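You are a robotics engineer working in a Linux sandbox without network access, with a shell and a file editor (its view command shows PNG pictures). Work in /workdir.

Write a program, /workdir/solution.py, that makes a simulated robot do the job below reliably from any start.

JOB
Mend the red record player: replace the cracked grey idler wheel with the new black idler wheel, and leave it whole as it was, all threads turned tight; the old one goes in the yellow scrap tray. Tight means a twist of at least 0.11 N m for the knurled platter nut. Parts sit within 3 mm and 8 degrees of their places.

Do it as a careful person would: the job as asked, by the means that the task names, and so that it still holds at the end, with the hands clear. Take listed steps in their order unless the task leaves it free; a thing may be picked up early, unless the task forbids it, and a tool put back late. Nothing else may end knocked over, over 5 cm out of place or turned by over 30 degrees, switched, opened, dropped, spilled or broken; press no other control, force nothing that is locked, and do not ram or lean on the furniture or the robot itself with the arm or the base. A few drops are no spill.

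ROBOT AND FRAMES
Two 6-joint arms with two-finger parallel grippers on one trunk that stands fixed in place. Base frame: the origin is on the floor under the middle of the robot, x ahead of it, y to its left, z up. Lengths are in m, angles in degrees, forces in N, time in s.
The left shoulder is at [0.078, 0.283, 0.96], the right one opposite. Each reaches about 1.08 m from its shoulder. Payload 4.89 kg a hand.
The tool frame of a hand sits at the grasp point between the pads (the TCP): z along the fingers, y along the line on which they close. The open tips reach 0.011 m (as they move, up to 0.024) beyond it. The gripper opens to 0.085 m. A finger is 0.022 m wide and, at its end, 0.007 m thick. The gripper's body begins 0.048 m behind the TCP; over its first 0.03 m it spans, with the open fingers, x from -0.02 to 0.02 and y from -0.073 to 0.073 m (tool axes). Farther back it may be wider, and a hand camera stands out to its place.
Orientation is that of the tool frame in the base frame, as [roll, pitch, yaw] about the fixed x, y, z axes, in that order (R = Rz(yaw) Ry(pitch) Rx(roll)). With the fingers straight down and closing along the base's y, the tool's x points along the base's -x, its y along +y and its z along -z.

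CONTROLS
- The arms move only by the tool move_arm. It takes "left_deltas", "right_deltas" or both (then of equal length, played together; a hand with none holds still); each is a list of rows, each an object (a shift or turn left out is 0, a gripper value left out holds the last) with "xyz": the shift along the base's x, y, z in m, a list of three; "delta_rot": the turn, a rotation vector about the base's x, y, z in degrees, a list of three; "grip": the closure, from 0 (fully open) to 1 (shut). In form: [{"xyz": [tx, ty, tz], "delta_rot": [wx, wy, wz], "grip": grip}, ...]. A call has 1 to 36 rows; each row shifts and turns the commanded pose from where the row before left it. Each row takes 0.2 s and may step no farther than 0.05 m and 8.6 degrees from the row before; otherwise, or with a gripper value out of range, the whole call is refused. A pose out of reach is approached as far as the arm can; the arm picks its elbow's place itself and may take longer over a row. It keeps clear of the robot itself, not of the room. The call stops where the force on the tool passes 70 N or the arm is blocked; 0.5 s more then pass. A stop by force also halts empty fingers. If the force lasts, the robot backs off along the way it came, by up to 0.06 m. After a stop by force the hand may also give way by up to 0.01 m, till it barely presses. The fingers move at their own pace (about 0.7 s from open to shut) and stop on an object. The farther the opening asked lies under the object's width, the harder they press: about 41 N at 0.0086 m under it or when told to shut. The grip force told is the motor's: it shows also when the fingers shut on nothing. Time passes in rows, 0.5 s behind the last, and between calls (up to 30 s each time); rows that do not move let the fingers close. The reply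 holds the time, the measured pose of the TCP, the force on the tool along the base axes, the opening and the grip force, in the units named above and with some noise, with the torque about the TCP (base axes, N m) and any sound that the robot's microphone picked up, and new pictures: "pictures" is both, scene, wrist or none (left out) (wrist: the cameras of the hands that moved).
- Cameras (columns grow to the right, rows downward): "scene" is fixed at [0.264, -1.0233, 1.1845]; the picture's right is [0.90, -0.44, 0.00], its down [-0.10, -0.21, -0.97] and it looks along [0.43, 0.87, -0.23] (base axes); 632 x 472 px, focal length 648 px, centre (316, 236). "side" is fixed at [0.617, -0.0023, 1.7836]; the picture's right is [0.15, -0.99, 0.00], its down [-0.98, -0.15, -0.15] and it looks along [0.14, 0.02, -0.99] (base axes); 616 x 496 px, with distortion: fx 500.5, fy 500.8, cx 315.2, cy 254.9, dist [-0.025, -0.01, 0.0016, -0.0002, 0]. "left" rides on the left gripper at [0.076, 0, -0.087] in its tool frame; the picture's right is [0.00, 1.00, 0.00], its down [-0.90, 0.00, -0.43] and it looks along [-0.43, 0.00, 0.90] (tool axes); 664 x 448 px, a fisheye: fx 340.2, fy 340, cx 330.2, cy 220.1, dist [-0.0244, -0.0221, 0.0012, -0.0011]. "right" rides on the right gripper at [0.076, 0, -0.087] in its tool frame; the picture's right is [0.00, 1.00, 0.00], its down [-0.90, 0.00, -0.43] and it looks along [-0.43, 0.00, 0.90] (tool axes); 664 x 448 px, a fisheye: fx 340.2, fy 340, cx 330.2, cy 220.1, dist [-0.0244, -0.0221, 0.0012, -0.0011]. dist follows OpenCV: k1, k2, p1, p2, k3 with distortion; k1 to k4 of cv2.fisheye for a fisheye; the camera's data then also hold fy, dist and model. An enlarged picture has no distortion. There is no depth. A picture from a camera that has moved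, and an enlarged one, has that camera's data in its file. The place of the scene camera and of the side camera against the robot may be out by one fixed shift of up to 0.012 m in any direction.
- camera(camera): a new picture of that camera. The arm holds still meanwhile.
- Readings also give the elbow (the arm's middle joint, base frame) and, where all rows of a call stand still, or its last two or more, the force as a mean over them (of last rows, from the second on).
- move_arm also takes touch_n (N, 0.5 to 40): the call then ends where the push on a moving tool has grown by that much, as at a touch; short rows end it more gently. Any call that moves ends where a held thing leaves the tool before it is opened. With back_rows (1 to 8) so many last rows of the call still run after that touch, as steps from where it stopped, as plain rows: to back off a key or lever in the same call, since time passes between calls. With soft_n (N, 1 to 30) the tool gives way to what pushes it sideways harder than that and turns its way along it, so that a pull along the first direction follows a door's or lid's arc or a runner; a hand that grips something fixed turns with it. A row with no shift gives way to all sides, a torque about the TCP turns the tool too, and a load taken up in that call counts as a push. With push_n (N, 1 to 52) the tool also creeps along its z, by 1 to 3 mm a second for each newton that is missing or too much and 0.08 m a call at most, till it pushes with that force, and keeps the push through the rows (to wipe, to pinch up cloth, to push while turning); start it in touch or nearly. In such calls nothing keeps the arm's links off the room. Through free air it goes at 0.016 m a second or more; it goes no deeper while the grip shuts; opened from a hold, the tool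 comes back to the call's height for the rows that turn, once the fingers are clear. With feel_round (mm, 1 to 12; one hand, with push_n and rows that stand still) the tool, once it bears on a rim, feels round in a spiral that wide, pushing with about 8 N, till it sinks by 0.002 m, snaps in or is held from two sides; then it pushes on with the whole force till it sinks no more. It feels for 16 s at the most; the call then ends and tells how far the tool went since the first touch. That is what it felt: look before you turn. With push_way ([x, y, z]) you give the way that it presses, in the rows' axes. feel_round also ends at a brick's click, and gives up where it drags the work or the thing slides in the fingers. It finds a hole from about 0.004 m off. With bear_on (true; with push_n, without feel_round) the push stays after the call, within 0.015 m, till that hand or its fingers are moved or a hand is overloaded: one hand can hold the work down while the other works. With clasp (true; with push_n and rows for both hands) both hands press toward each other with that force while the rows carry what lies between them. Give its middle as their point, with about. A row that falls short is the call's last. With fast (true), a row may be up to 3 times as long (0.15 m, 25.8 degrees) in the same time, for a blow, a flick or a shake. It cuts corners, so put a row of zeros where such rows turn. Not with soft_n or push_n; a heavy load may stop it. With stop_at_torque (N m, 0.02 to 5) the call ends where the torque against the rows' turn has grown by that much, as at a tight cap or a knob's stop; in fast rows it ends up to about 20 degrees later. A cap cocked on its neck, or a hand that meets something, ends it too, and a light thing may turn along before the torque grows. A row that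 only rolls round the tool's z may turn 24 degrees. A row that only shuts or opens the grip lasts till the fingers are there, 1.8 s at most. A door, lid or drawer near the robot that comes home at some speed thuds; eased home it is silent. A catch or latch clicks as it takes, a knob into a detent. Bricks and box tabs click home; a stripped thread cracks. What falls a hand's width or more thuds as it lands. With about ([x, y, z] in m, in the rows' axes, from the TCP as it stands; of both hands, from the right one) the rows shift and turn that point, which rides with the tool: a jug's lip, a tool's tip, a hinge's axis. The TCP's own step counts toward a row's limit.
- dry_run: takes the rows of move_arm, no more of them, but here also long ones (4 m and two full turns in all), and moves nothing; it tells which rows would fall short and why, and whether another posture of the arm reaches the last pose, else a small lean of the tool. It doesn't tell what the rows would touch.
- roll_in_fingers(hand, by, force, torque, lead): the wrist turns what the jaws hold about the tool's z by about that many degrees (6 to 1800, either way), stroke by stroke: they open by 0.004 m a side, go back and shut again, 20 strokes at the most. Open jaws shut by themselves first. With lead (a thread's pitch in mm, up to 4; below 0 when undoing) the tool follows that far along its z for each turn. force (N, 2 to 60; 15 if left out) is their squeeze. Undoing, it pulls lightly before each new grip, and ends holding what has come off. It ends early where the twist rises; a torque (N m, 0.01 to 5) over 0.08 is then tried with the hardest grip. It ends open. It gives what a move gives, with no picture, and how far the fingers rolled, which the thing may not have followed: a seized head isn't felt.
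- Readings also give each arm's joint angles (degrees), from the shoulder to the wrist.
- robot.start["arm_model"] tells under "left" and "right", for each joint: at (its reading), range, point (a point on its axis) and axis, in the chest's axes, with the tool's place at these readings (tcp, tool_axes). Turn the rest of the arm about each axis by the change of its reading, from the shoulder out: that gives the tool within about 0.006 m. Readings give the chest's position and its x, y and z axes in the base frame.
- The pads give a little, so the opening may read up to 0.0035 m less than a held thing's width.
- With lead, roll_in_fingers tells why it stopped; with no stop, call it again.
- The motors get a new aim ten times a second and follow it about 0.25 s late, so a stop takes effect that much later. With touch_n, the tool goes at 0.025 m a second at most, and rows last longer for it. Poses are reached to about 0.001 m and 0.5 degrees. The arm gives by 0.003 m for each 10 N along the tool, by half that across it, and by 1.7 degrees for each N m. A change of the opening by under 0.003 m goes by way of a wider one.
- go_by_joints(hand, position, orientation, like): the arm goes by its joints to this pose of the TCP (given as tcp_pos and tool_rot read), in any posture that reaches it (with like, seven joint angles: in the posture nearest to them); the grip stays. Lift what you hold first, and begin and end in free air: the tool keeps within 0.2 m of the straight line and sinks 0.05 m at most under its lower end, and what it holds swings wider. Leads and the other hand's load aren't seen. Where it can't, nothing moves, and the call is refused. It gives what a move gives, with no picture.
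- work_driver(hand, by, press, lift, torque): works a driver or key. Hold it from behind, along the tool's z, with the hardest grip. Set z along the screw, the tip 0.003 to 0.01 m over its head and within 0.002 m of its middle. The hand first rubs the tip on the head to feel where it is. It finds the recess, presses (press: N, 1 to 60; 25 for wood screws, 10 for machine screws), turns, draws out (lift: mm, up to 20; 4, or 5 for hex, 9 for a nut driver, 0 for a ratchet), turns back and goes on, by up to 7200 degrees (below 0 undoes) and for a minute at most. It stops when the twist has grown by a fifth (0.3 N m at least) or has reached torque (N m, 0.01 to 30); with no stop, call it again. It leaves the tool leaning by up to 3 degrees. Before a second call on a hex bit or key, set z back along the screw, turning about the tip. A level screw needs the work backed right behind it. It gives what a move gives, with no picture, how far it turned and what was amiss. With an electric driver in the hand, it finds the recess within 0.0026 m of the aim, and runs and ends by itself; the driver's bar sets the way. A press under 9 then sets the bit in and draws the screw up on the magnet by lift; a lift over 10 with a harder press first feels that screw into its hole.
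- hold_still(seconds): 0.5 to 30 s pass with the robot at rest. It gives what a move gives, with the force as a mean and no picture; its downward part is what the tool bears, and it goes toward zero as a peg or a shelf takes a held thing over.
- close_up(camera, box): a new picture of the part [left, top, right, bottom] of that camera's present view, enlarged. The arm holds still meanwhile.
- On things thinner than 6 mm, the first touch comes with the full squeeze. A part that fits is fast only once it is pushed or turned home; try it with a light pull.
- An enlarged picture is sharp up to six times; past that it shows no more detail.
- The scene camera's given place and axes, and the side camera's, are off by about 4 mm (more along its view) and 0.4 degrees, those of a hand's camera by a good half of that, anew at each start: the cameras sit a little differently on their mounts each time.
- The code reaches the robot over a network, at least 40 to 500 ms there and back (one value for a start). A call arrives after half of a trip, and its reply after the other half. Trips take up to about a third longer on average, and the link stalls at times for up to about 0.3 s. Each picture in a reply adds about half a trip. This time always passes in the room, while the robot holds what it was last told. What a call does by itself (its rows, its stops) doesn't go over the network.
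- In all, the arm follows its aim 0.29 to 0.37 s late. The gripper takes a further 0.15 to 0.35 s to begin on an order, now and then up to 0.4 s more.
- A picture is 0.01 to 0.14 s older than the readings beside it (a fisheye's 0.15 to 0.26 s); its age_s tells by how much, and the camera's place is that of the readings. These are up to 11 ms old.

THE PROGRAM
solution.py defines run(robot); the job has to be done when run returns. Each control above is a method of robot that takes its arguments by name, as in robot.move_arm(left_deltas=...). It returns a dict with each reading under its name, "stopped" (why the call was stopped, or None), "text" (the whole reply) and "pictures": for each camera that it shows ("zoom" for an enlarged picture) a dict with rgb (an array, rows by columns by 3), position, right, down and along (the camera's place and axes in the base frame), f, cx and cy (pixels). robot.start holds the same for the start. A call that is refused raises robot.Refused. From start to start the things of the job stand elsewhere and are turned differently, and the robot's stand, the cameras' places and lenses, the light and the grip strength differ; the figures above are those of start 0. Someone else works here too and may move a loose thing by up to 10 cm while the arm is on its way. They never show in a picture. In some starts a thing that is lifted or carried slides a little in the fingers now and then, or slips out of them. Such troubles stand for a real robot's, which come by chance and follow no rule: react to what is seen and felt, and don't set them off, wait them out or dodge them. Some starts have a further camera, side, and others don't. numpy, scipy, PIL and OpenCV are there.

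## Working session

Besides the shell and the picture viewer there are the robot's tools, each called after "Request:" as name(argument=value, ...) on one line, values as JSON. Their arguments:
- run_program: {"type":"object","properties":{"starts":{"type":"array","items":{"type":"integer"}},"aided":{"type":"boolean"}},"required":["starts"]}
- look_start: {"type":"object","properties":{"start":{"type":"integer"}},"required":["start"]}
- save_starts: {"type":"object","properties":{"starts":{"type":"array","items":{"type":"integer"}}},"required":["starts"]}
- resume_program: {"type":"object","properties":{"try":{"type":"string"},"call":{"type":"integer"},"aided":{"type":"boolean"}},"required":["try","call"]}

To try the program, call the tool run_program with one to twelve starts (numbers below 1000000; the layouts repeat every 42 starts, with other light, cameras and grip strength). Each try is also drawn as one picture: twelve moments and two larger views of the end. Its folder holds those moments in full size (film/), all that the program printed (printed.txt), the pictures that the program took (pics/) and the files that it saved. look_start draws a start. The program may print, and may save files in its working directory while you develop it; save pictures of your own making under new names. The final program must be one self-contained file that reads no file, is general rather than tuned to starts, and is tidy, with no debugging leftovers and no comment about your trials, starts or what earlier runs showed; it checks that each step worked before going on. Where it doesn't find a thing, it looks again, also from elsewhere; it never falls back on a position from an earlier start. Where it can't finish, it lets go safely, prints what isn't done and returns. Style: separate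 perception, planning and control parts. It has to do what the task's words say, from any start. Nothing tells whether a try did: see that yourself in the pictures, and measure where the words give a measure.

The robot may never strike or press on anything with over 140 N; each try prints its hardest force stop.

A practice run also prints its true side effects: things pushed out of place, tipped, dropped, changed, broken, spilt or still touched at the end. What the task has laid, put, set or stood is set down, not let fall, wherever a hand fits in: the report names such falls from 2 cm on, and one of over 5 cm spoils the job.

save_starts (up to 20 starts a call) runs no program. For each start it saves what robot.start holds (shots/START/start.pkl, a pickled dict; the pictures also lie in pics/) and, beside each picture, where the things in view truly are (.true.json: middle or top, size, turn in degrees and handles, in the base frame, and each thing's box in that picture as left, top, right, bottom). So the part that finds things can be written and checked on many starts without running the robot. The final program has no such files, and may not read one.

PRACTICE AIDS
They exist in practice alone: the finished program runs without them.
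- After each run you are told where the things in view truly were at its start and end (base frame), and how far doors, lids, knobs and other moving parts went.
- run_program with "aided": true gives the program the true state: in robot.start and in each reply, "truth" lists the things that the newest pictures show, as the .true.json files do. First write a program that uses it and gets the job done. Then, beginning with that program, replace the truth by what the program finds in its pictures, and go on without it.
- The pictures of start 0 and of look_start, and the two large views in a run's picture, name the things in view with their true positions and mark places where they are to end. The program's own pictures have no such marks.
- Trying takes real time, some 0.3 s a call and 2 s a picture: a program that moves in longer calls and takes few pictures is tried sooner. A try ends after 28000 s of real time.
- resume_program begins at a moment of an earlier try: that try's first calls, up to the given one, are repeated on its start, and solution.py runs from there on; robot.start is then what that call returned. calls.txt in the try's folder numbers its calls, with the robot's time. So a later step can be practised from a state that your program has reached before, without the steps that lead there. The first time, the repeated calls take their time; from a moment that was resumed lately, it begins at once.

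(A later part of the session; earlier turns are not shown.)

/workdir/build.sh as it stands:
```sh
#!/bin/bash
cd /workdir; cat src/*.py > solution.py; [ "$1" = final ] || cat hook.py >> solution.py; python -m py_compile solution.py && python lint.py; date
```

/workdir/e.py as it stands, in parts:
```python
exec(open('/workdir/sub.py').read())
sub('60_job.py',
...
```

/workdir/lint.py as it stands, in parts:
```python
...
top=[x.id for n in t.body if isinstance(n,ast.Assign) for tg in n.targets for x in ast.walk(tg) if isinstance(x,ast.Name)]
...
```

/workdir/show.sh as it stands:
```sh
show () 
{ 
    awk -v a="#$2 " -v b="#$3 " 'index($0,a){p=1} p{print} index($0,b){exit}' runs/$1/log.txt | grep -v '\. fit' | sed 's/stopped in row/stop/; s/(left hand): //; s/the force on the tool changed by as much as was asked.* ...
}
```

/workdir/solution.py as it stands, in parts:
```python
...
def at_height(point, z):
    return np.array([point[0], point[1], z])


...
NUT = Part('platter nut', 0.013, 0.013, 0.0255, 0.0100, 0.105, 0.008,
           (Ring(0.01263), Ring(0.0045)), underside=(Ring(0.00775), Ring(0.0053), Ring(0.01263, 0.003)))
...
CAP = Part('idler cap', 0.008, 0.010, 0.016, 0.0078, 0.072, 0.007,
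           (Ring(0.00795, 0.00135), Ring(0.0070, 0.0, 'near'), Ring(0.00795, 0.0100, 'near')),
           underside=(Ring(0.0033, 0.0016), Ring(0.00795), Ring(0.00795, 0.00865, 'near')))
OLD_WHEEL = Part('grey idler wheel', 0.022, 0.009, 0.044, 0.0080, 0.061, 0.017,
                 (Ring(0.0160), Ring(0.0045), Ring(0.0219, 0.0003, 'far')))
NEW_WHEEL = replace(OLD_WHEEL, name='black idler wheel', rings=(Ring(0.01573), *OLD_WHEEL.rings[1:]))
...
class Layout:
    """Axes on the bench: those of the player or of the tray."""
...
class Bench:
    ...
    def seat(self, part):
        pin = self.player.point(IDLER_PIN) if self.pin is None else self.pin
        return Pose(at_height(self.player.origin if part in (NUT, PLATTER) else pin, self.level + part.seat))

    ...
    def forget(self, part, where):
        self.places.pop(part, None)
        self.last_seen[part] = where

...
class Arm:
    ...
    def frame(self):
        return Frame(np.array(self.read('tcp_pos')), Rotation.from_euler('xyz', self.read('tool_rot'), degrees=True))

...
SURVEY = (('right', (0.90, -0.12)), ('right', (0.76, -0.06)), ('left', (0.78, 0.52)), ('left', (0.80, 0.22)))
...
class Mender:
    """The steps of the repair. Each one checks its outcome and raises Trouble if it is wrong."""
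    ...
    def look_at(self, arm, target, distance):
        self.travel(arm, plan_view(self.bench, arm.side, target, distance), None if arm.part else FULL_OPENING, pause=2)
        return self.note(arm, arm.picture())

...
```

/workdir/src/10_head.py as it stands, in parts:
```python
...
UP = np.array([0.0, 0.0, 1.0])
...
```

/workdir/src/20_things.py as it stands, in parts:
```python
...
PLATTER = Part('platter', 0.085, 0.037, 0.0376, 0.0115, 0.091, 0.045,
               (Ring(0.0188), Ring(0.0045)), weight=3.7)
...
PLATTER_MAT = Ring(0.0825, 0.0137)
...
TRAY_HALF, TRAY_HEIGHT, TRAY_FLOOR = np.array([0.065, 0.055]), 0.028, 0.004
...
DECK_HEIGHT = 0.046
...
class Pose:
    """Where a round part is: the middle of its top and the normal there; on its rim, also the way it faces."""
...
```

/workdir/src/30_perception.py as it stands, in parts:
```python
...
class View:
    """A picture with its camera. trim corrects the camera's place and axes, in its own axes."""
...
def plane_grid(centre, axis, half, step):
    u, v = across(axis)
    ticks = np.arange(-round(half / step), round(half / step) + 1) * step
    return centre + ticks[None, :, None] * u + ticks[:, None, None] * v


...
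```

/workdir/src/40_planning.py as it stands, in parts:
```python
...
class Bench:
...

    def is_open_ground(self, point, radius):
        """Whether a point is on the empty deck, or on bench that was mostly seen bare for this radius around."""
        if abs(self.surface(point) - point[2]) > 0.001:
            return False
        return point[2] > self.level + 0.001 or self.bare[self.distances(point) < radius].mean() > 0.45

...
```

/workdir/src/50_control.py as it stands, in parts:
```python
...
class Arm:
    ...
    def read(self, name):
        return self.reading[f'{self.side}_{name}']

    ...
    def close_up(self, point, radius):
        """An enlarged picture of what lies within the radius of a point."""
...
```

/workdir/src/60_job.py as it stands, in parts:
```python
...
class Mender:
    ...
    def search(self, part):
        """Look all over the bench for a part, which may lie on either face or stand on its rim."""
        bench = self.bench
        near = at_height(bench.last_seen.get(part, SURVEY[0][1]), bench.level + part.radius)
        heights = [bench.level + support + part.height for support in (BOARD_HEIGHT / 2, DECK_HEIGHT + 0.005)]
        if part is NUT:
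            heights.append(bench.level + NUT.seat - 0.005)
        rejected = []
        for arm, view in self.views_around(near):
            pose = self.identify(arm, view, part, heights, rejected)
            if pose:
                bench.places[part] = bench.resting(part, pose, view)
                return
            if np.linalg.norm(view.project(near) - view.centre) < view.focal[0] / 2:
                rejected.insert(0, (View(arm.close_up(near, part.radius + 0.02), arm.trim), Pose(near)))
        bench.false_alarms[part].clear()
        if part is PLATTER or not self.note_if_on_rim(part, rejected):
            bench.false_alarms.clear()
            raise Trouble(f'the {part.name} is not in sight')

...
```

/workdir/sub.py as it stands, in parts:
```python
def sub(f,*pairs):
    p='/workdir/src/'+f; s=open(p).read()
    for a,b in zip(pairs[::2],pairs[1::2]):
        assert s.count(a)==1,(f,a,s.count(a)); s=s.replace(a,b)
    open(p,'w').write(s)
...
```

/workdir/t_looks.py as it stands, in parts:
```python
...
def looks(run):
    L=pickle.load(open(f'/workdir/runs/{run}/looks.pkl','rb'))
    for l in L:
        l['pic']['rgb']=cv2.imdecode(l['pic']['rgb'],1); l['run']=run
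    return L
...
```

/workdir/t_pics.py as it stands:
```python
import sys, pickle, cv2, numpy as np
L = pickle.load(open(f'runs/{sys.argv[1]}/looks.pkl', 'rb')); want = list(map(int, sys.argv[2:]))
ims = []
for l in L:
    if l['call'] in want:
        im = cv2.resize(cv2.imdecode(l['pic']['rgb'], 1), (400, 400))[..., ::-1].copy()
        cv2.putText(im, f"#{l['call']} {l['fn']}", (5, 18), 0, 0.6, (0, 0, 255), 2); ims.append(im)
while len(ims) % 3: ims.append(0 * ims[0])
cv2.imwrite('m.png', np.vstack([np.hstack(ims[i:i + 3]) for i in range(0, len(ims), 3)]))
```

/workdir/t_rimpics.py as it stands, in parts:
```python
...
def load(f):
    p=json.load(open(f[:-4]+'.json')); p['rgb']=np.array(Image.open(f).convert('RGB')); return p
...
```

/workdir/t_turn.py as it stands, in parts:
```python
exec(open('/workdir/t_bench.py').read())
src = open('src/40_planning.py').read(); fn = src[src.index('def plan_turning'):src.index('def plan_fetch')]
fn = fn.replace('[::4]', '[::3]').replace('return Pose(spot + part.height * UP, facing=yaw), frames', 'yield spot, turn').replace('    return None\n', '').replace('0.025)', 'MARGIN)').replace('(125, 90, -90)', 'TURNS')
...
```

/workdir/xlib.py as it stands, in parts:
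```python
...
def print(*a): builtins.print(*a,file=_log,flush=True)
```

View /workdir/runs/048_start2089/film.png

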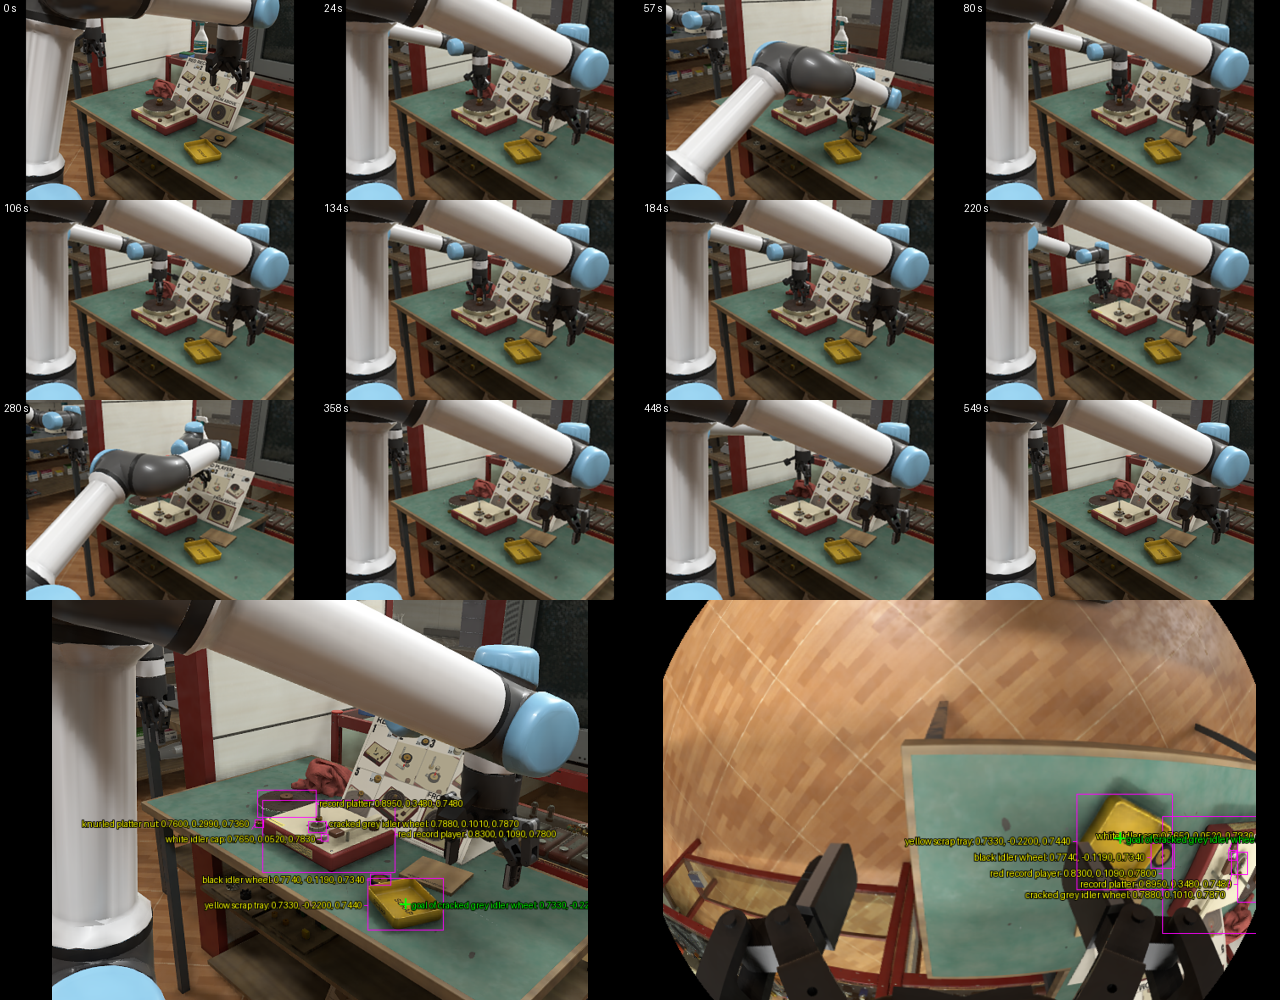

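```bash
cd /workdir && python t_pics.py 048_start2089 143 144 146 121 && . ./show.sh; show 048_start2089 148 240 200 | grep -E "TROUBLE|follow_part|recognise_part P|look_closely|approach|identify P" | head -60
```

```text
    > approach left idler cap .
     !! TROUBLE the idler cap lies where no hand can take it @call 149
     = recognise_part P[772.2  38.7 769.3] t7.4
    = identify P[772.2  38.7 769.3] t7.4
    > approach left idler cap .
     > look_closely left idler cap P[764.6  50.7 786.7] t7.4
      = follow_part None
     !! TROUBLE the idler cap is not where it was @call 180
     = recognise_part P[765.6  50.5 779.6] t15.5
    = identify P[765.6  50.5 779.6] t15.5
    > approach left idler cap .
     > look_closely left idler cap P[763.7  51.4 787.5] t15.5
      = follow_part P[764.7  52.9 789.8] t0.0
     = look_closely P[759.9  42.8 785.8] t0.0
     !! TROUBLE the idler cap lies where no hand can take it @call 188
     = recognise_part P[765.8  50.3 779.5] t15.6
    = identify P[765.8  50.3 779.5] t15.6
    > approach left idler cap .
     > look_closely left idler cap P[763.9  51.2 787.5] t15.6
      = follow_part P[764.9  53.1 789.9] t0.0
     = look_closely P[759.8  42.4 785.8] t0.0
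     !! TROUBLE the idler cap lies where no hand can take it @call 196
     = recognise_part P[765.6  50.3 779.6] t13.5
    = identify P[765.6  50.3 779.6] t13.5
    > approach left idler cap .
     > look_closely left idler cap P[763.8  51.1 787.4] t13.5
      = follow_part P[764.5  52.5 789.5] t0.0
     = look_closely P[760.   43.5 785.8] t0.0
     !! TROUBLE the idler cap lies where no hand can take it @call 204
     = recognise_part P[765.   50.7 783.2] t3.7
    = identify P[765.   50.7 783.2] t3.7
    > approach left idler cap .
     > look_closely left idler cap P[764.4  51.  785.8] t0.0
      = follow_part P[763.9  51.1 789. ] t0.7
     = look_closely P[760.9  43.6 785.8] t0.0
     !! TROUBLE the idler cap lies where no hand can take it @call 212
     = recognise_part P[764.9  50.6 783.1] t3.8
    = identify P[764.9  50.6 783.1] t3.8
    > approach left idler cap .
     > look_closely left idler cap P[764.2  50.9 785.8] t0.0
      = follow_part P[764.3  52.2 789.4] t0.0
     = look_closely P[761.   43.8 785.8] t0.0
     !! TROUBLE the fingers have no room round the idler cap @call 220
    > approach left idler cap .
     !! TROUBLE the idler cap lies where no hand can take it @call 223
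     = recognise_part P[765.7  50.4 779.7] t13.6
    = identify P[765.7  50.4 779.7] t13.6
    > approach left idler cap .
     > look_closely left idler cap P[763.9  51.3 787.4] t13.6
      = follow_part P[764.2  52.3 789.6] t0.0
     = look_closely P[759.8  43.4 785.8] t0.0
     !! TROUBLE the idler cap lies where no hand can take it @call 230
     = recognise_part P[765.8  50.2 779.7] t13.2
    = identify P[765.8  50.2 779.7] t13.2
    > approach left idler cap .
     > look_closely left idler cap P[764.   51.1 787.3] t13.2
      = follow_part P[764.9  52.7 789.6] t0.0
     = look_closely P[760.2  43.6 785.8] t0.0
     !! TROUBLE the idler cap lies where no hand can take it @call 238
```

View /workdir/m.png

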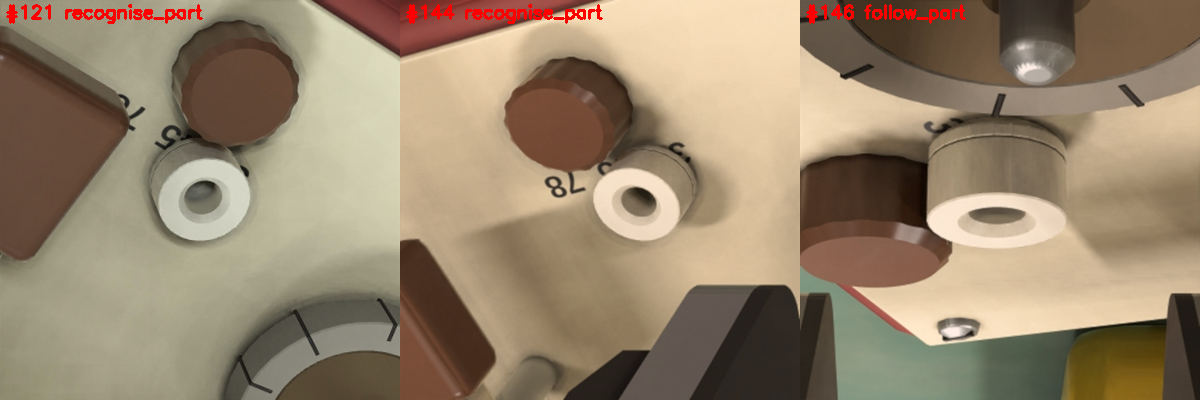

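```bash
cd /workdir && grep -h LANDED runs/*/log.txt | grep -E "\[0\.77[0-9]" | sed 's/.*LANDED//' | awk '{print $(NF-1), $NF}' | sort | uniq -c; . ./show.sh; show 048_start2103 238 262 220 | head -90
```

```text
      1 [0.729, 0.75]
      2 [0.73, 0.739]
      1 [0.73, 0.743]
      1 [0.73, 0.74]
      1 [0.734, 0.743]
      1 [0.773, 0.813]
      1 [0.774, 0.816]
      1 [0.775, 0.797]
      1 [0.776, 0.799]
      1 [0.776, 0.803]
      3 [0.778, 0.787]
      6 [0.778, 0.788]
  #238 t520 r 11  F[ 578.8 -459.6  979.2] y-0 t0 f [-0.3, -0.7, 0.2] tz -0.02 gap 85.3  
  #239 t523 l 15  F[760.2 -90.2 863.4] y-36 t0 f [-0.1, 0.1, -0.3] tz 0.01 gap 43.5  
  #240 camera {'camera': 'left'}
 = look_at .
 = find_tray L[732.7 -74.5 743.8] y74.5
 > set_down left F[732.2 -74.2 756.9] y-36 t0
  #241 t525 l 5  F[732.8 -74.6 795.7] y-36 t0 f [0.6, -0.1, 0.1] tz 0.02 gap 55.5  
  INJECT grey idler wheel P[733.3 -74.9 781.6] t0.1
  #242 camera {'camera': 'scene'}
     LANDED cracked grey idler wheel [0.745, -0.08, 0.738] [0.734, 0.743]
  #243 t527 l 1  F[732.8 -74.5 795.7] y-36 t0 f [0.2, -0.7, -0.3] tz 0.02 gap 0.2  
  !! TROUBLE the grey idler wheel slipped out of the fingers @call 243
> recover
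 > free_hands
  #244 t528 l 1  F[732.8 -74.6 795.7] y-36 t0 f [-0.6, -0.2, 0.3] tz 0.02 gap 13.9  
  #245 t530 l 2  F[733.3 -75.2 815.6] y-36 t0 f [0.0, 0.2, -0.6] tz -0.04 gap 13.9  
 > follow_player
  > look_at left [762.4 192.4 729.8] 0.3
   #246 t533 l 13  F[779.6 186.1 937.9] y-18 t0 f [-0.7, 0.4, 0.1] tz 0.0 gap 84.9  
   #247 camera {'camera': 'left'}
  = look_at .
  = find_player_again L[761.9 191.1 834.8] y-90.9
  > note_player L[761.9 191.1 834.8] y-90.9
> scrap_old_wheel
 > take grey idler wheel
  > bring_within_reach grey idler wheel
   > search grey idler wheel
    > look_at right [733.3 -74.8 729.8] 0.3
     #248 t540 l 11  F[581.8 479.5 979.2] y-0 t0 f [0.1, -0.4, -0.4] tz 0.0 gap 84.9  
     #249 t543 r 14  F[748.6 -66.9 935. ] y27 t0 f [0.2, 0.3, 0.3] tz -0.01 gap 85.3  
     #250 camera {'camera': 'right'}
    = look_at .
    > identify right . grey idler wheel [0.7433, 0.7898] []
     = spot_candidates [P[744.9 -81.2 743.3] t0.0, P[785.9 -34.2 743.3] t0.0, P[762.3 -49.3 789.8] t0.0]
     #251 close_up {'camera': 'right', 'box': [271, 104, 359, 191]}
        T cracked grey idler wheel [0.745, -0.08, 0.738] [0.734, 0.743]
     = recognise_part P[745.8 -80.5 743.4] t0.1
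    = identify P[745.8 -80.5 743.4] t0.1
  > pick left grey idler wheel .
   > approach left grey idler wheel .
    #252 t549 r 12  F[ 579.8 -459.2  981.4] y-0 t0 f [1.1, -0.3, -0.7] tz 0.01 gap 85.3  
    #253 t554 l 23  F[744.2 -81.1 792.2] y-1 t0 f [-0.6, 0.6, -0.6] tz -0.03 gap 57.7  
    > look_closely left grey idler wheel P[745.9 -80.5 742.8] t0.0
     #254 close_up {'camera': 'left', 'box': [254, 164, 411, 321]}
        T cracked grey idler wheel [0.745, -0.08, 0.738] [0.734, 0.743]
     = follow_part P[745.5 -80.4 743.6] t0.0
    = look_closely P[746.  -80.4 742.8] t0.0
    #255 t556 l 4  F[746.5 -80.6 769.5] y-1 t0 f [0.0, -0.1, -0.3] tz -0.01 gap 57.7  
    #256 t558 l 5 {'touch_n': 4.0} F[746.7 -79.7 757.7] y-1 t0 f [0.6, -0.8, 0.2] tz 0.01 gap 57.7  
   = approach P[746.  -80.4 742.8] t0.0
   #257 t560 l 2  F[746.7 -79.6 758. ] y-1 t0 f [-0.4, 0.1, -0.2] tz 0.01 gap 42.8  
  = pick P[746.  -80.4 742.8] t0.0
 > look_at left [732.7 -74.5 743.8] 0.21
  #258 t563 l 12  F[760.5 -95.6 861.4] y-36 t0 f [1.3, 0.7, 0.5] tz -0.01 gap 0.1 stop 12 the held thing left the tool
  !! TROUBLE the grey idler wheel slipped out of the fingers @call 258
> recover
 > free_hands
  #259 t564 l 1  F[760.5 -95.5 861.4] y-36 t0 f [0.1, -0.7, -0.6] tz -0.02 gap 13.7  
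  #260 t566 l 2  F[760.8 -95.5 881.6] y-36 t0 f [-0.4, -0.3, 0.2] tz 0.02 gap 13.7  
 > follow_player
  > look_at left [762.4 192.4 729.8] 0.3
   #261 t569 l 12  F[778.1 187.8 935.4] y-18 t0 f [-0.3, -0.4, 0.8] tz 0.03 gap 85.4  
   #262 camera {'camera': 'left'}
```

```bash
cd /workdir && grep -n "DECK_HEIGHT" src/*.py; cat t_pics.py; ls runs/048_start2100/pics | head -5; ls runs/048_start2100/pics | wc -l; . ./show.sh; show 048_start2100 240 262 200 | head -70
```

```text
src/20_things.py:53:DECK_HEIGHT = 0.046
src/20_things.py:57:    ((0.032, 0.0), (0.135, 0.108), 0.0, DECK_HEIGHT),   # case
src/30_perception.py:343:    inner, outer = (view.sample(places + axes.point(edge + gap * outward, level + DECK_HEIGHT)) + 10.0
src/60_job.py:73:        for (view, guess), ground in product(looks, (bench.level, bench.level + DECK_HEIGHT)):
src/60_job.py:171:        heights = [bench.level + support + part.height for support in (BOARD_HEIGHT / 2, DECK_HEIGHT + 0.005)]
import sys, pickle, cv2, numpy as np
L = pickle.load(open(f'runs/{sys.argv[1]}/looks.pkl', 'rb')); want = list(map(int, sys.argv[2:]))
ims = []
for l in L:
    if l['call'] in want:
        im = cv2.resize(cv2.imdecode(l['pic']['rgb'], 1), (400, 400))[..., ::-1].copy()
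        cv2.putText(im, f"#{l['call']} {l['fn']}", (5, 18), 0, 0.6, (0, 0, 255), 2); ims.append(im)
while len(ims) % 3: ims.append(0 * ims[0])
cv2.imwrite('m.png', np.vstack([np.hstack(ims[i:i + 3]) for i in range(0, len(ims), 3)]))
000_left.json
000_left.png
000_right.json
000_right.png
000_scene.json
1344
  #240 t503 l 24  F[798.  219.5 867.7] y144 t0 f [-0.4, -0.2, 0.4] tz -0.01 gap 38.0  
  INJECT platter nut P[798.1 219.5 853.2] t0.2
  #241 camera {'camera': 'scene'}
     LANDED knurled platter nut [0.827, 0.242, 0.819] [0.802, 0.837]
  #242 t505 l 1  F[797.3 218.5 867.8] y144 t0 f [0.1, -0.5, 0.3] tz -0.01 gap 0.1  
  !! TROUBLE the platter nut slipped out of the fingers @call 242
> recover
 > free_hands
  #243 t506 l 1  F[797.3 218.5 867.8] y144 t0 f [-0.1, 0.4, -0.2] tz -0.02 gap 13.9  
  #244 t507 l 2  F[798.3 218.1 886.9] y144 t0 f [-0.1, -0.3, 0.5] tz -0.01 gap 13.9  
 > follow_player
  > look_at left [797.5 220.  729.8] 0.3
   #245 t513 l 26  F[813.5 216.2 937.9] y-15 t0 f [0.6, -0.6, -0.8] tz 0.0 gap 84.6  
   #246 camera {'camera': 'left'}
  = look_at .
  = find_player_again L[797.4 219.4 834.8] y-47.3
  > note_player L[797.4 219.4 834.8] y-47.3
> start_nut
 > take platter nut
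  > bring_within_reach platter nut
   > search platter nut
    > look_at left [797.4 218.5 729.8] 0.3
     #247 t518 l 4  F[813.5 213.8 937. ] y-15 t0 f [0.8, 0.1, -1.3] tz 0.0 gap 84.6  
     #248 camera {'camera': 'left'}
    = look_at .
    > identify left . platter nut [0.7473, 0.7938, 0.8298] []
     = spot_candidates [P[1085.1  244.7  793.8] t0.0, P[811.6  71.8 747.3] t0.0, P[924.1 172.7 793.8] t0.0]
     #249 close_up {'camera': 'left', 'box': [389, 359, 449, 419]}
     = recognise_part None
     #250 close_up {'camera': 'left', 'box': [155, 170, 215, 230]}
     = recognise_part None
     #251 close_up {'camera': 'left', 'box': [289, 274, 351, 337]}
     = recognise_part None
    #252 close_up {'camera': 'left', 'box': [293, 100, 371, 178]}
       T record platter [0.797, 0.221, 0.802] [0.784, 0.821]
    > look_at left [720.  200.  729.8] 0.3
     #253 t527 l 7  F[736.3 193.  935.6] y-19 t0 f [0.8, 0.1, 0.0] tz -0.01 gap 84.6  
     #254 camera {'camera': 'left'}
    = look_at .
    > identify left . platter nut [0.7473, 0.7938, 0.8298] [[., P[797.4 218.5 742.8] t0.0], [., P[1085.1  244.7  793.8] t0.0], [., P[811.6  71.8 747.3] t0.0]]
     = spot_candidates [P[822.1  74.1 747.3] t0.0, P[838.1 241.9 793.8] t0.0, P[823.1 361.1 747.3] t0.0]
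     #255 close_up {'camera': 'left', 'box': [216, 248, 276, 308]}
     = recognise_part None
     #256 close_up {'camera': 'left', 'box': [393, 239, 458, 305]}
        T record platter [0.797, 0.221, 0.802] [0.784, 0.821]
        T knurled platter nut [0.827, 0.242, 0.819] [0.802, 0.837]
     = recognise_part None
     #257 close_up {'camera': 'left', 'box': [491, 166, 551, 226]}
     = recognise_part None
    #258 close_up {'camera': 'left', 'box': [343, 177, 415, 249]}
       T record platter [0.797, 0.221, 0.802] [0.784, 0.821]
    > look_at left [950.  200.  729.8] 0.3
     #259 t536 l 10  F[930.2 204.2 938.2] y-14 t10 f [-0.6, -0.4, 0.8] tz -0.01 gap 84.6  
     #260 camera {'camera': 'left'}
    = look_at .
    > identify left . platter nut [0.7473, 0.7938, 0.8298] [[., P[797.4 218.5 742.8] t0.0], [., P[797.4 218.5 742.8] t0.0], [., P[1085.1  244.7  793.8] t0.0]]
     = spot_candidates [P[1083.2  244.2  793.8] t0.0, P[840.1  94.2 829.8] t0.0, P[1046.2  382.2  793.8] t0.0]
     #261 close_up {'camera': 'left', 'box': [381, 254, 441, 314]}
     = recognise_part None
     #262 close_up {'camera': 'left', 'box': [78, 42, 163, 127]}
```

```bash
cd /workdir && . ./show.sh; show 048_start2103 262 500 200 | grep -E "TROUBLE|recognise_part P|note_if|look_closely|approach|identify P|lay_flat|T cracked" | head -60; python t_pics.py 048_start2100 256 && cp m.png m1.png; python t_pics.py 048_start2103 266 267 268 272 273 274; python -c "
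import cv2,numpy as np
a=cv2.imread('m1.png');b=cv2.imread('m.png');cv2.imwrite('m.png',np.vstack([a,b]))"
```

```text
        T cracked grey idler wheel [0.699, -0.072, 0.756] [0.732, 0.78]
        T cracked grey idler wheel [0.699, -0.072, 0.756] [0.732, 0.78]
        T cracked grey idler wheel [0.699, -0.072, 0.756] [0.732, 0.78]
    > note_if_on_rim grey idler wheel [[., P[760.  -95.2 751.8] t0.0], [., P[760.  -95.2 751.8] t0.0], [., P[760.  -95.2 751.8] t0.0]]
    = note_if_on_rim True
   > lay_flat grey idler wheel
      > approach left grey idler wheel (rim) .
       > look_closely left grey idler wheel (rim) P[758.7 204.8 819.8] t0.0 f16
       !! TROUBLE the grey idler wheel is not where it was @call 333
        T cracked grey idler wheel [0.699, -0.072, 0.756] [0.732, 0.78]
        T cracked grey idler wheel [0.699, -0.072, 0.756] [0.732, 0.78]
        T cracked grey idler wheel [0.699, -0.072, 0.756] [0.732, 0.78]
    > note_if_on_rim grey idler wheel [[., P[760.  -95.2 751.8] t0.0], [., P[760.  -95.2 751.8] t0.0], [., P[760.  -95.2 751.8] t0.0]]
    = note_if_on_rim True
   > lay_flat grey idler wheel
      > approach left grey idler wheel (rim) .
       > look_closely left grey idler wheel (rim) P[777.1 -10.9 773.8] t0.0 f72
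       = look_closely P[771.8 -10.9 773.8] t0.0 f76
      = approach P[771.8 -10.9 773.8] t0.0 f76
      !! TROUBLE the fingers did not shut on the grey idler wheel @call 412
        T cracked grey idler wheel [0.701, -0.069, 0.756] [0.732, 0.78]
        T cracked grey idler wheel [0.701, -0.069, 0.756] [0.732, 0.78]
        T cracked grey idler wheel [0.701, -0.069, 0.756] [0.732, 0.78]
    > note_if_on_rim grey idler wheel [[., P[760.  -95.2 751.8] t0.0], [., P[760.  -95.2 751.8] t0.0], [., P[760.  -95.2 751.8] t0.0]]
    = note_if_on_rim True
   > lay_flat grey idler wheel
      > approach left grey idler wheel (rim) .
       > look_closely left grey idler wheel (rim) P[816.4 -11.6 773.8] t0.0 f140
       !! TROUBLE the grey idler wheel is not where it was @call 488
```

View /workdir/m.png

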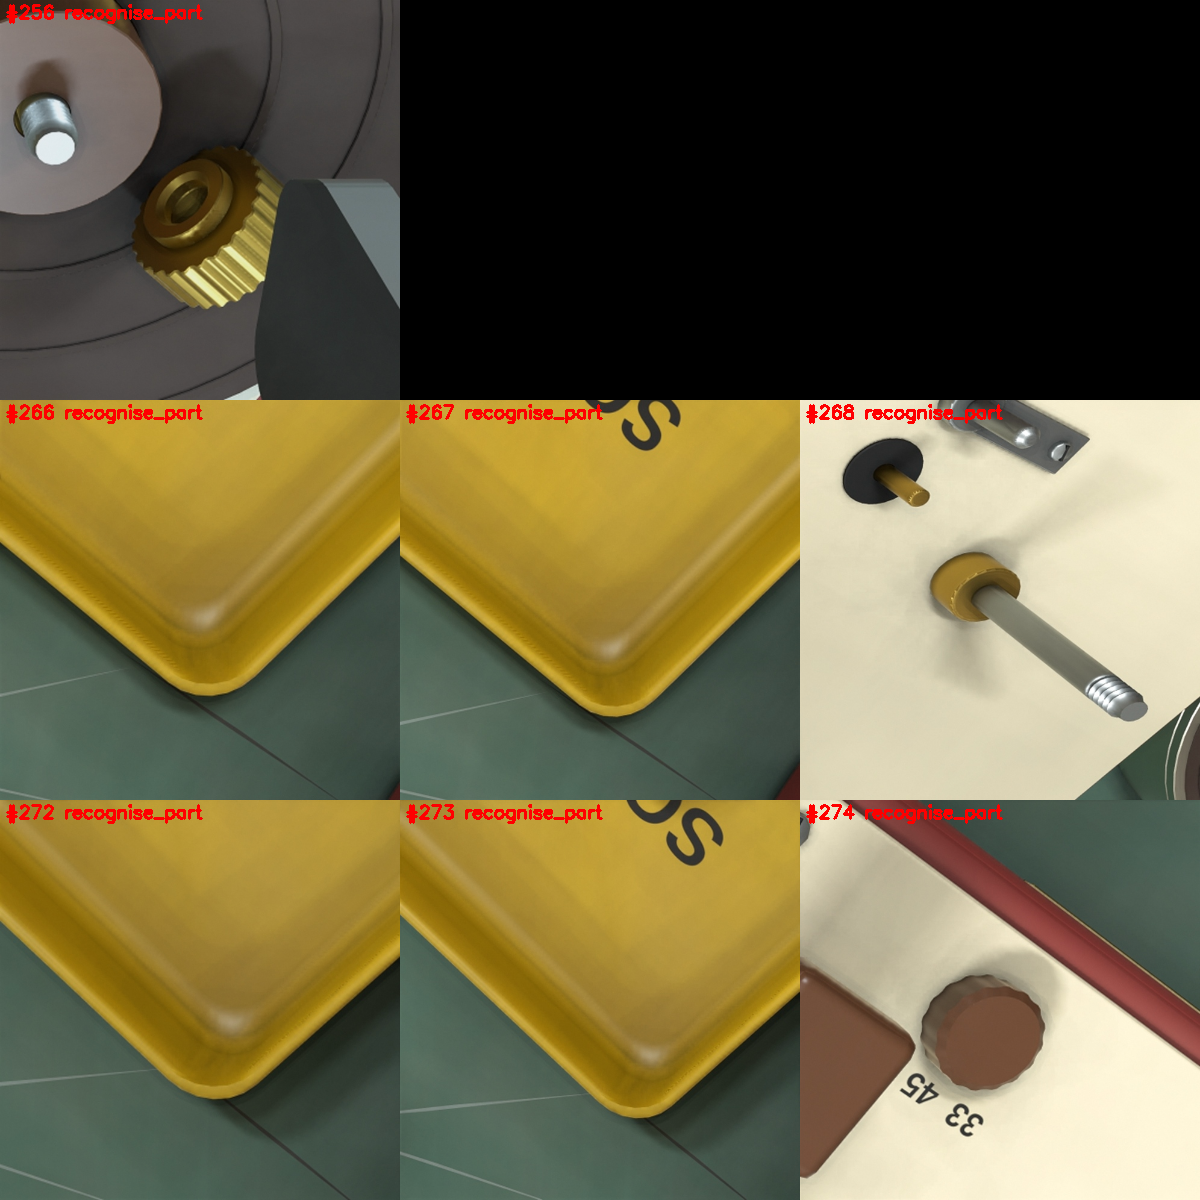

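```bash
cd /workdir && cp -r src src_bak048 && cat sub.py && python - <<'E'
exec(open('/workdir/sub.py').read())
sub('20_things.py', "DECK_HEIGHT = 0.046\n", "DECK_HEIGHT, DECK_EDGE_HEIGHT = 0.048, 0.046\n")
sub('30_perception.py', "level + DECK_HEIGHT)) + 10.0", "level + DECK_EDGE_HEIGHT)) + 10.0")
sub('40_planning.py', '''    def is_open_ground(self, point, radius):
        """Whether a point is on the empty deck, or on bench that was mostly seen bare for this radius around."""
''', '''    def grounds(self):
        """The heights of the level surfaces: bench, tray, deck and the platter's mat."""
        mat = [self.places[PLATTER].top[2] - PLATTER_MAT.depth] if PLATTER in self.places else []
        return [self.level, self.level + TRAY_FLOOR, self.level + DECK_HEIGHT, *mat]

    def is_open_ground(self, point, radius):
        """Whether a point is on top of a known thing, or on bench that was mostly seen bare for this radius around."""
''')
sub('60_job.py', "product(looks, (bench.level, bench.level + DECK_HEIGHT))", "product(looks, bench.grounds())")
sub('60_job.py', '''                rejected.insert(0, (View(arm.close_up(near, part.radius + 0.02), arm.trim), Pose(near)))
''', '''                patch = 2 * part.radius + 0.024
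                close = View(arm.close_up(near, 1.5 * patch), arm.trim)
                rejected[:0] = [(close, Pose(point)) for point in plane_grid(near, UP, patch, patch).reshape(-1, 3)]
''')
E
./build.sh; ls runs/048_start2103/pics | sed -n 300,345p | tr '\n' ' '; . ./show.sh; show 048_start2103 262 333 200 | grep -E "camera \{|look_at" | head -30
```

```text
def sub(f,*pairs):
    p='/workdir/src/'+f; s=open(p).read()
    for a,b in zip(pairs[::2],pairs[1::2]):
        assert s.count(a)==1,(f,a,s.count(a)); s=s.replace(a,b)
    open(p,'w').write(s)
def cut(f,a,b,new):
    p='/workdir/src/'+f; s=open(p).read()
    assert s.count(a)==1,(f,a,s.count(a)); i=s.index(a); j=s.index(b,i+1) if b else len(s)
    open(p,'w').write(s[:i]+new+s[j:])
unused: [] long lines: [] lines 1677
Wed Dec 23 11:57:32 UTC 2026
277_zoom.png 284_left.json 284_left.png 286_scene.json 286_scene.png 291_left.json 291_left.png 294_right.json 294_right.png 295_zoom.json 295_zoom.png 299_zoom.json 299_zoom.png 307_left.json 307_left.png 310_right.json 310_right.png 311_zoom.json 311_zoom.png 312_zoom.json 312_zoom.png 313_zoom.json 313_zoom.png 314_zoom.json 314_zoom.png 317_right.json 317_right.png 318_zoom.json 318_zoom.png 319_zoom.json 319_zoom.png 320_zoom.json 320_zoom.png 321_zoom.json 321_zoom.png 323_right.json 323_right.png 324_zoom.json 324_zoom.png 325_zoom.json 325_zoom.png 326_zoom.json 326_zoom.png 327_zoom.json 327_zoom.png 329_right.json    #262 camera {'camera': 'left'}
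  = look_at .
    > look_at right [760.  -95.2 729.8] 0.3
     #265 camera {'camera': 'right'}
    = look_at .
    > look_at right [720.    0.  729.8] 0.3
     #271 camera {'camera': 'right'}
    = look_at .
    > look_at right [ 720.  -200.   729.8] 0.3
     #277 camera {'camera': 'right'}
    = look_at .
    > look_at right [950.    0.  729.8] 0.3
     #283 camera {'camera': 'right'}
    = look_at .
    > look_at right [ 950.  -200.   729.8] 0.3
     #288 camera {'camera': 'right'}
    = look_at .
    > look_at left [720.  200.  729.8] 0.3
     #294 camera {'camera': 'left'}
    = look_at .
    > look_at right [ 720.  -400.   729.8] 0.3
     #299 camera {'camera': 'right'}
    = look_at .
    > look_at left [950.  200.  729.8] 0.3
     #304 camera {'camera': 'left'}
    = look_at .
    > look_at right [ 950.  -400.   729.8] 0.3
     #309 camera {'camera': 'right'}
    = look_at .
    > look_at left [720.  400.  729.8] 0.3
```

```bash
cd /workdir && sed -n '259,261p' runs/048_start2103/calls.txt | cut -c1-160; sed -n '243,245p' runs/048_start2100/calls.txt | cut -c1-160; sed -n '114,116p' runs/048_start2089/calls.txt | cut -c1-160; head -32 hook.py; python - <<'E'
import pickle, numpy as np
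for r in ('2103','2100','2089'):
    L=pickle.load(open(f'runs/048_start{r}/looks.pkl','rb'))
    seen=[]
    for l in L:
        t=tuple(np.round(l['trim'],5))
        if t not in seen: seen.append(t); print(r,l['call'],l['fn'],list(map(float,t)))
E
for r in 2103 2100 2089; do grep -E "note_player|= find_tray|> set_down" runs/048_start$r/log.txt | head -14 | cut -c1-120; echo; done
```

```text
259 564.4 s move_arm
260 565.6 s move_arm
261 568.8 s move_arm
243 505.9 s move_arm
244 507.0 s move_arm
245 512.8 s move_arm
114 240.4 s move_arm
115 241.7 s move_arm
116 244.4 s move_arm


# ---- development logging ----
import traceback as _tb, time as _time
np.set_printoptions(precision=1, suppress=True, linewidth=220)
_log = open('log.txt', 'w')
_depth = [0]
_calls = [0]
def _p(*a): print(' ' * _depth[0] + ' '.join(str(x) for x in a), file=_log, flush=True)
def _s(v):
    if isinstance(v, Part): return v.name + ' (rim)' * v.on_rim
    if isinstance(v, Arm): return v.side
    if isinstance(v, Pose): return 'P%s t%.1f' % (v.top * 1000, v.tilt) + (' f%.0f' % v.facing if v.facing else '')
    if isinstance(v, Frame):
        y, a = yaw_and_axis(v.rotation); return 'F%s y%.0f t%.0f' % (v.position * 1000, y, angle_between(a, UP))
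    if isinstance(v, Layout): return 'L%s y%.1f' % (v.origin * 1000, v.yaw)
    if isinstance(v, np.ndarray): return str(v * 1000)
    if isinstance(v, float): return '%.4g' % v
    if isinstance(v, (list, tuple)): return '[' + ', '.join(_s(x) for x in v[:3]) + ']'
    if isinstance(v, (dict, View, Bench)) or callable(v): return '.'
    return str(v)
def _wrap(f, name, skip, enter=True):
    def g(*a, **k):
        if enter: _p('>', name, *[_s(x) for x in a[skip:]])
        _depth[0] += 1
        try:
            r = f(*a, **k)
        except Trouble as e:
            if not getattr(e, 'told', 0): _p('!! TROUBLE', e, '@call', _calls[0]); e.told = 1
            raise
        finally:
            _depth[0] -= 1
2103 4 recognise_part [0.0, 0.0, 0.0, 0.0, 0.0, 0.0]
2103 26 follow_part [-0.00099, -0.00056, -0.0022, 0.0, 0.0, 0.0]
2103 36 follow_part [0.00252, -0.00269, -0.00138, 0.00041, -0.00185, -0.00026]
2100 3 recognise_part [0.0, 0.0, 0.0, 0.0, 0.0, 0.0]
2100 26 follow_part [0.00139, -0.0004, 0.0003, 0.0, 0.0, 0.0]
2100 46 follow_part [0.00044, 0.00025, -0.00231, -0.00185, 0.00072, 0.00039]
2089 4 recognise_part [0.0, 0.0, 0.0, 0.0, 0.0, 0.0]
2089 26 follow_part [7e-05, -0.00133, 0.00342, 0.0, 0.0, 0.0]
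2089 36 follow_part [-0.0006, -0.0026, -0.00499, 0.0003, 0.00026, 6e-05]
 = find_tray None
 = find_tray L[732.8 -70.4 744. ] y74.1
  > set_down right F[ 723.1 -193.   756. ] y19 t20
  > set_down left F[930.1 228.  757.3] y-1 t0
  > set_down left F[738.2 408.  778.7] y-1 t0
  > note_player L[762.  191.2 834.8] y-90.8
  > set_down left F[738.3 408.  779.5] y-1 t0
  > set_down left F[858.4 348.  756.5] y-1 t0
  > note_player L[761.9 191.  834.8] y-90.9
   > set_down left F[762.2 540.  756.8] y-1 t0
  > note_player L[761.7 190.7 834.8] y-90.9
    > set_down left F[750.5 588.6 758.3] y49 t0
  > set_down left F[748.7 588.  757.4] y-1 t0
 = find_tray L[732.7 -74.5 743.8] y74.5

 = find_tray None
 = find_tray L[695.3 -96.9 744. ] y87.9
  > note_player L[797.5 219.6 834.8] y-47.2
  > set_down right F[ 702.8 -215.8  753.9] y18 t0
  > set_down left F[929.5 299.5 755.9] y42 t0
  > set_down left F[906.1 432.1 777.3] y42 t0
  > note_player L[797.  220.  834.8] y-47.4
  > set_down left F[906.8 432.7 778.2] y42 t0
  > set_down left F[738.2  36.2 756.9] y43 t0
 = find_tray L[697.9 -97.3 743.8] y-90.0
 > set_down left F[699.1 -98.2 757.7] y-39 t0
  > note_player L[797.2 219.8 834.8] y-47.2
 = find_tray L[697.3 -97.8 743.8] y88.7
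 > set_down left F[697.5 -98.  757.2] y-39 t0

 = find_tray None
 = find_tray L[ 732.1 -228.3  744. ] y67.4
  > set_down right F[ 773.8 -120.1  753. ] y23 t0
  > set_down left F[761.7 300.  756.8] y-3 t0
  > set_down left F[893.9 348.  777.7] y-3 t0
  > note_player L[830.2 140.6 834.8] y-92.1
  > set_down left F[894.2 348.  778.3] y-3 t0
  > set_down left F[726.8 -72.  756.1] y-2 t0
  > note_player L[830.4 140.4 834.8] y-92.1
  > note_player L[830.2 140.2 834.8] y-92.1
  > note_player L[830.1 140.4 834.8] y-92.0
  > note_player L[830.4 139.9 834.8] y-92.0
  > note_player L[830.2 140.6 834.8] y-92.1
  > note_player L[830.2 140.4 834.8] y-92.1
```

```bash
cd /workdir && cat > resume.py <<'E'

# ---- practice only: go on from a moment of an earlier try ----
_CASES = {
 (761, -96): dict(step=8, player=(.762,.1912,-90.8), tray=(.7327,-.0745,74.5), lost=(OLD_WHEEL,(.760,-.0952,.84)),
    trims=([0.00252, -0.00269, -0.00138, 0.00041, -0.00185, -0.00026],[-0.00099, -0.00056, -0.0022, 0,0,0]),
    places={NEW_WHEEL:(.726,-.191), NUT:(.931,.228), PLATTER:(.738,.408), CAP:(.749,.587)}, seated=[]),
 (798, 218): dict(step=12, player=(.7975,.2196,-47.2), tray=(.6973,-.0978,88.7), lost=(NUT,(.7974,.2185,.85)),
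    trims=([0.00044, 0.00025, -0.00231, -0.00185, 0.00072, 0.00039],[0.00139, -0.0004, 0.0003, 0,0,0]),
    places={OLD_WHEEL:(.697,-.098)}, seated=[PLATTER, CAP, NEW_WHEEL]),
 (741, -29): dict(step=7, player=(.8304,.1404,-92.1), tray=(.7321,-.2283,67.4), lost=(CAP,(.7421,-.0283,.85)),
    trims=([-0.0006, -0.0026, -0.00499, 0.0003, 0.00026, 6e-05],[7e-05, -0.00133, 0.00342, 0,0,0]),
    places={NEW_WHEEL:(.774,-.119), NUT:(.760,.299), PLATTER:(.894,.348)}, seated=[OLD_WHEEL]),
}
_init0, _steps0 = Mender.__init__, Mender.steps
_case = [None]
def _init(self, robot):
    pics = {}
    for s in ('left', 'right'):
        r = robot.camera(camera=s); pics[s] = r['pictures'][s]
    robot.start = {**r, 'pictures': pics}
    _init0(self, robot)
    at = self.left.frame.position[:2] * 1000
    c = _case[0] = _CASES[min(_CASES, key=lambda k: np.linalg.norm(at - k))]
    b = self.bench; b.level = 0.7298
    b.player = Layout(np.array([*c['player'][:2], .8348]), c['player'][2]); b.tray = Layout(np.array([*c['tray'][:2], .744]), c['tray'][2])
    self.left.trim, self.right.trim = map(np.array, c['trims'])
    for p, xy in c['places'].items(): b.places[p] = Pose(np.array([*xy, b.level + p.height]))
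    for p in c['seated']: b.places[p] = b.seat(p)
    for side, place in SURVEY:
        self.look_at(self.left if side == 'left' else self.right, at_height(place, b.level), 0.34)
    b.forget(c['lost'][0], np.array(c['lost'][1]))
Mender.__init__ = _init
Mender.steps = lambda self: _steps0(self)[_case[0]['step']:]
E
./build.sh; cat resume.py >> solution.py; python -m py_compile solution.py
```

```text
unused: [] long lines: [] lines 1677
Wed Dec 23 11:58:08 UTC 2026
```

Request:
resume_program(try="048_start2100", call=244, aided=true)

```text
start 2100: the program crashed; ended at 507 s after 2 calls; force stops 0; side effects: none; picture: runs/049_start2100/film.png
truly, at the start (base frame, m): red record player middle [0.819, 0.198, 0.78], turned -48.0 degrees; black idler wheel middle [0.94, -0.222, 0.734], turned -83.0 degrees; record platter middle [0.798, 0.222, 0.802], turned -48.0 degrees; knurled platter nut middle [0.798, 0.222, 0.828], turned -48.0 degrees; player scrap top [0.696, -0.094, 0.734], turned -92.0 degrees; yellow scrap tray middle [0.696, -0.094, 0.744], turned -92.0 degrees; new spares board middle [0.841, -0.071, 0.734], turned -88.0 degrees
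truly, at the end (base frame, m): red record player middle [0.819, 0.198, 0.78], turned -48.0 degrees; black idler wheel middle [0.795, 0.163, 0.787], turned -121.0 degrees; record platter middle [0.797, 0.221, 0.802], turned -47.0 degrees; knurled platter nut middle [0.827, 0.242, 0.819], turned 117.0 degrees; cracked grey idler wheel middle [0.697, -0.098, 0.738], turned 148.0 degrees; player scrap top [0.696, -0.095, 0.734], turned -92.0 degrees; new spares board middle [0.841, -0.071, 0.734], turned -88.0 degrees; yellow scrap tray middle [0.696, -0.095, 0.744], turned -92.0 degrees; record player leaflet middle [1.141, 0.094, 0.863], turned -90.0 degrees; red t-shirt middle [1.096, 0.423, 0.76], its own corners (two of the hem, then the upper outer ends) [[1.064, 0.412, 0.739], [1.09, 0.405, 0.731], [1.154, 0.337, 0.731], [1.069, 0.523, 0.732]], the middle of its top edge [1.14, 0.44, 0.732], 21% lying open
Traceback (most recent call last):
  File "solution.py", line 1759, in run
    _run(_Robot(robot))
    ~~~~^^^^^^^^^^^^^^^
  File "solution.py", line 1668, in run
    mender = Mender(robot)
  File "solution.py", line 1783, in _init
    _init0(self, robot)
    ~~~~~~^^^^^^^^^^^^^
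  File "solution.py", line 1135, in __init__
    self.left, self.right = Arm(robot, 'left'), Arm(robot, 'right')
                            ~~~^^^^^^^^^^^^^^^
  File "solution.py", line 1013, in __init__
    self.aim = self.first_frame = self.frame
                                  ^^^^^^^^^^
  File "solution.py", line 1025, in frame
    return Frame(np.array(self.read('tcp_pos')), Rotation.from_euler('xyz', self.read('tool_rot'), degrees=True))
                          ~~~~~~~~~^^^^^^^^^^^
  File "solution.py", line 1021, in read
    return self.reading[f'{self.side}_{name}']
           ~~~~~~~~~~~~^^^^^^^^^^^^^^^^^^^^^^^
KeyError: 'left_tcp_pos'
```

Request:
resume_program(try="048_start2089", call=115, aided=true)

```text
start 2089: the program crashed; ended at 242 s after 2 calls; force stops 0; side effects: none; picture: runs/050_start2089/film.png
truly, at the start (base frame, m): red record player middle [0.831, 0.109, 0.78], turned -92.0 degrees; black idler wheel middle [0.871, -0.207, 0.743], turned 165.0 degrees; record platter middle [0.832, 0.141, 0.802], turned -92.0 degrees; knurled platter nut middle [0.832, 0.141, 0.828], turned -92.0 degrees; player scrap top [0.733, -0.22, 0.734], turned -112.0 degrees; yellow scrap tray middle [0.733, -0.22, 0.744], turned -112.0 degrees; new spares board middle [0.887, -0.189, 0.734], turned -82.0 degrees
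truly, at the end (base frame, m): red record player middle [0.83, 0.109, 0.78], turned -92.0 degrees; black idler wheel middle [0.774, -0.119, 0.734], turned 171.0 degrees; record platter middle [0.895, 0.348, 0.748], turned -92.0 degrees; white idler cap middle [0.765, 0.052, 0.783], turned 11.0 degrees; knurled platter nut middle [0.76, 0.299, 0.736], turned -111.0 degrees; cracked grey idler wheel middle [0.788, 0.101, 0.787], turned -92.0 degrees; player scrap top [0.733, -0.22, 0.734], turned -112.0 degrees; yellow scrap tray middle [0.733, -0.22, 0.744], turned -112.0 degrees; new spares board middle [0.887, -0.188, 0.734], turned -82.0 degrees; record player leaflet middle [1.07, 0.011, 0.863], turned -91.0 degrees
Traceback (most recent call last):
  File "solution.py", line 1759, in run
    _run(_Robot(robot))
    ~~~~^^^^^^^^^^^^^^^
  File "solution.py", line 1668, in run
    mender = Mender(robot)
  File "solution.py", line 1783, in _init
    _init0(self, robot)
    ~~~~~~^^^^^^^^^^^^^
  File "solution.py", line 1135, in __init__
    self.left, self.right = Arm(robot, 'left'), Arm(robot, 'right')
                            ~~~^^^^^^^^^^^^^^^
  File "solution.py", line 1013, in __init__
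    self.aim = self.first_frame = self.frame
                                  ^^^^^^^^^^
  File "solution.py", line 1025, in frame
    return Frame(np.array(self.read('tcp_pos')), Rotation.from_euler('xyz', self.read('tool_rot'), degrees=True))
                          ~~~~~~~~~^^^^^^^^^^^
  File "solution.py", line 1021, in read
    return self.reading[f'{self.side}_{name}']
           ~~~~~~~~~~~~^^^^^^^^^^^^^^^^^^^^^^^
KeyError: 'left_tcp_pos'
```

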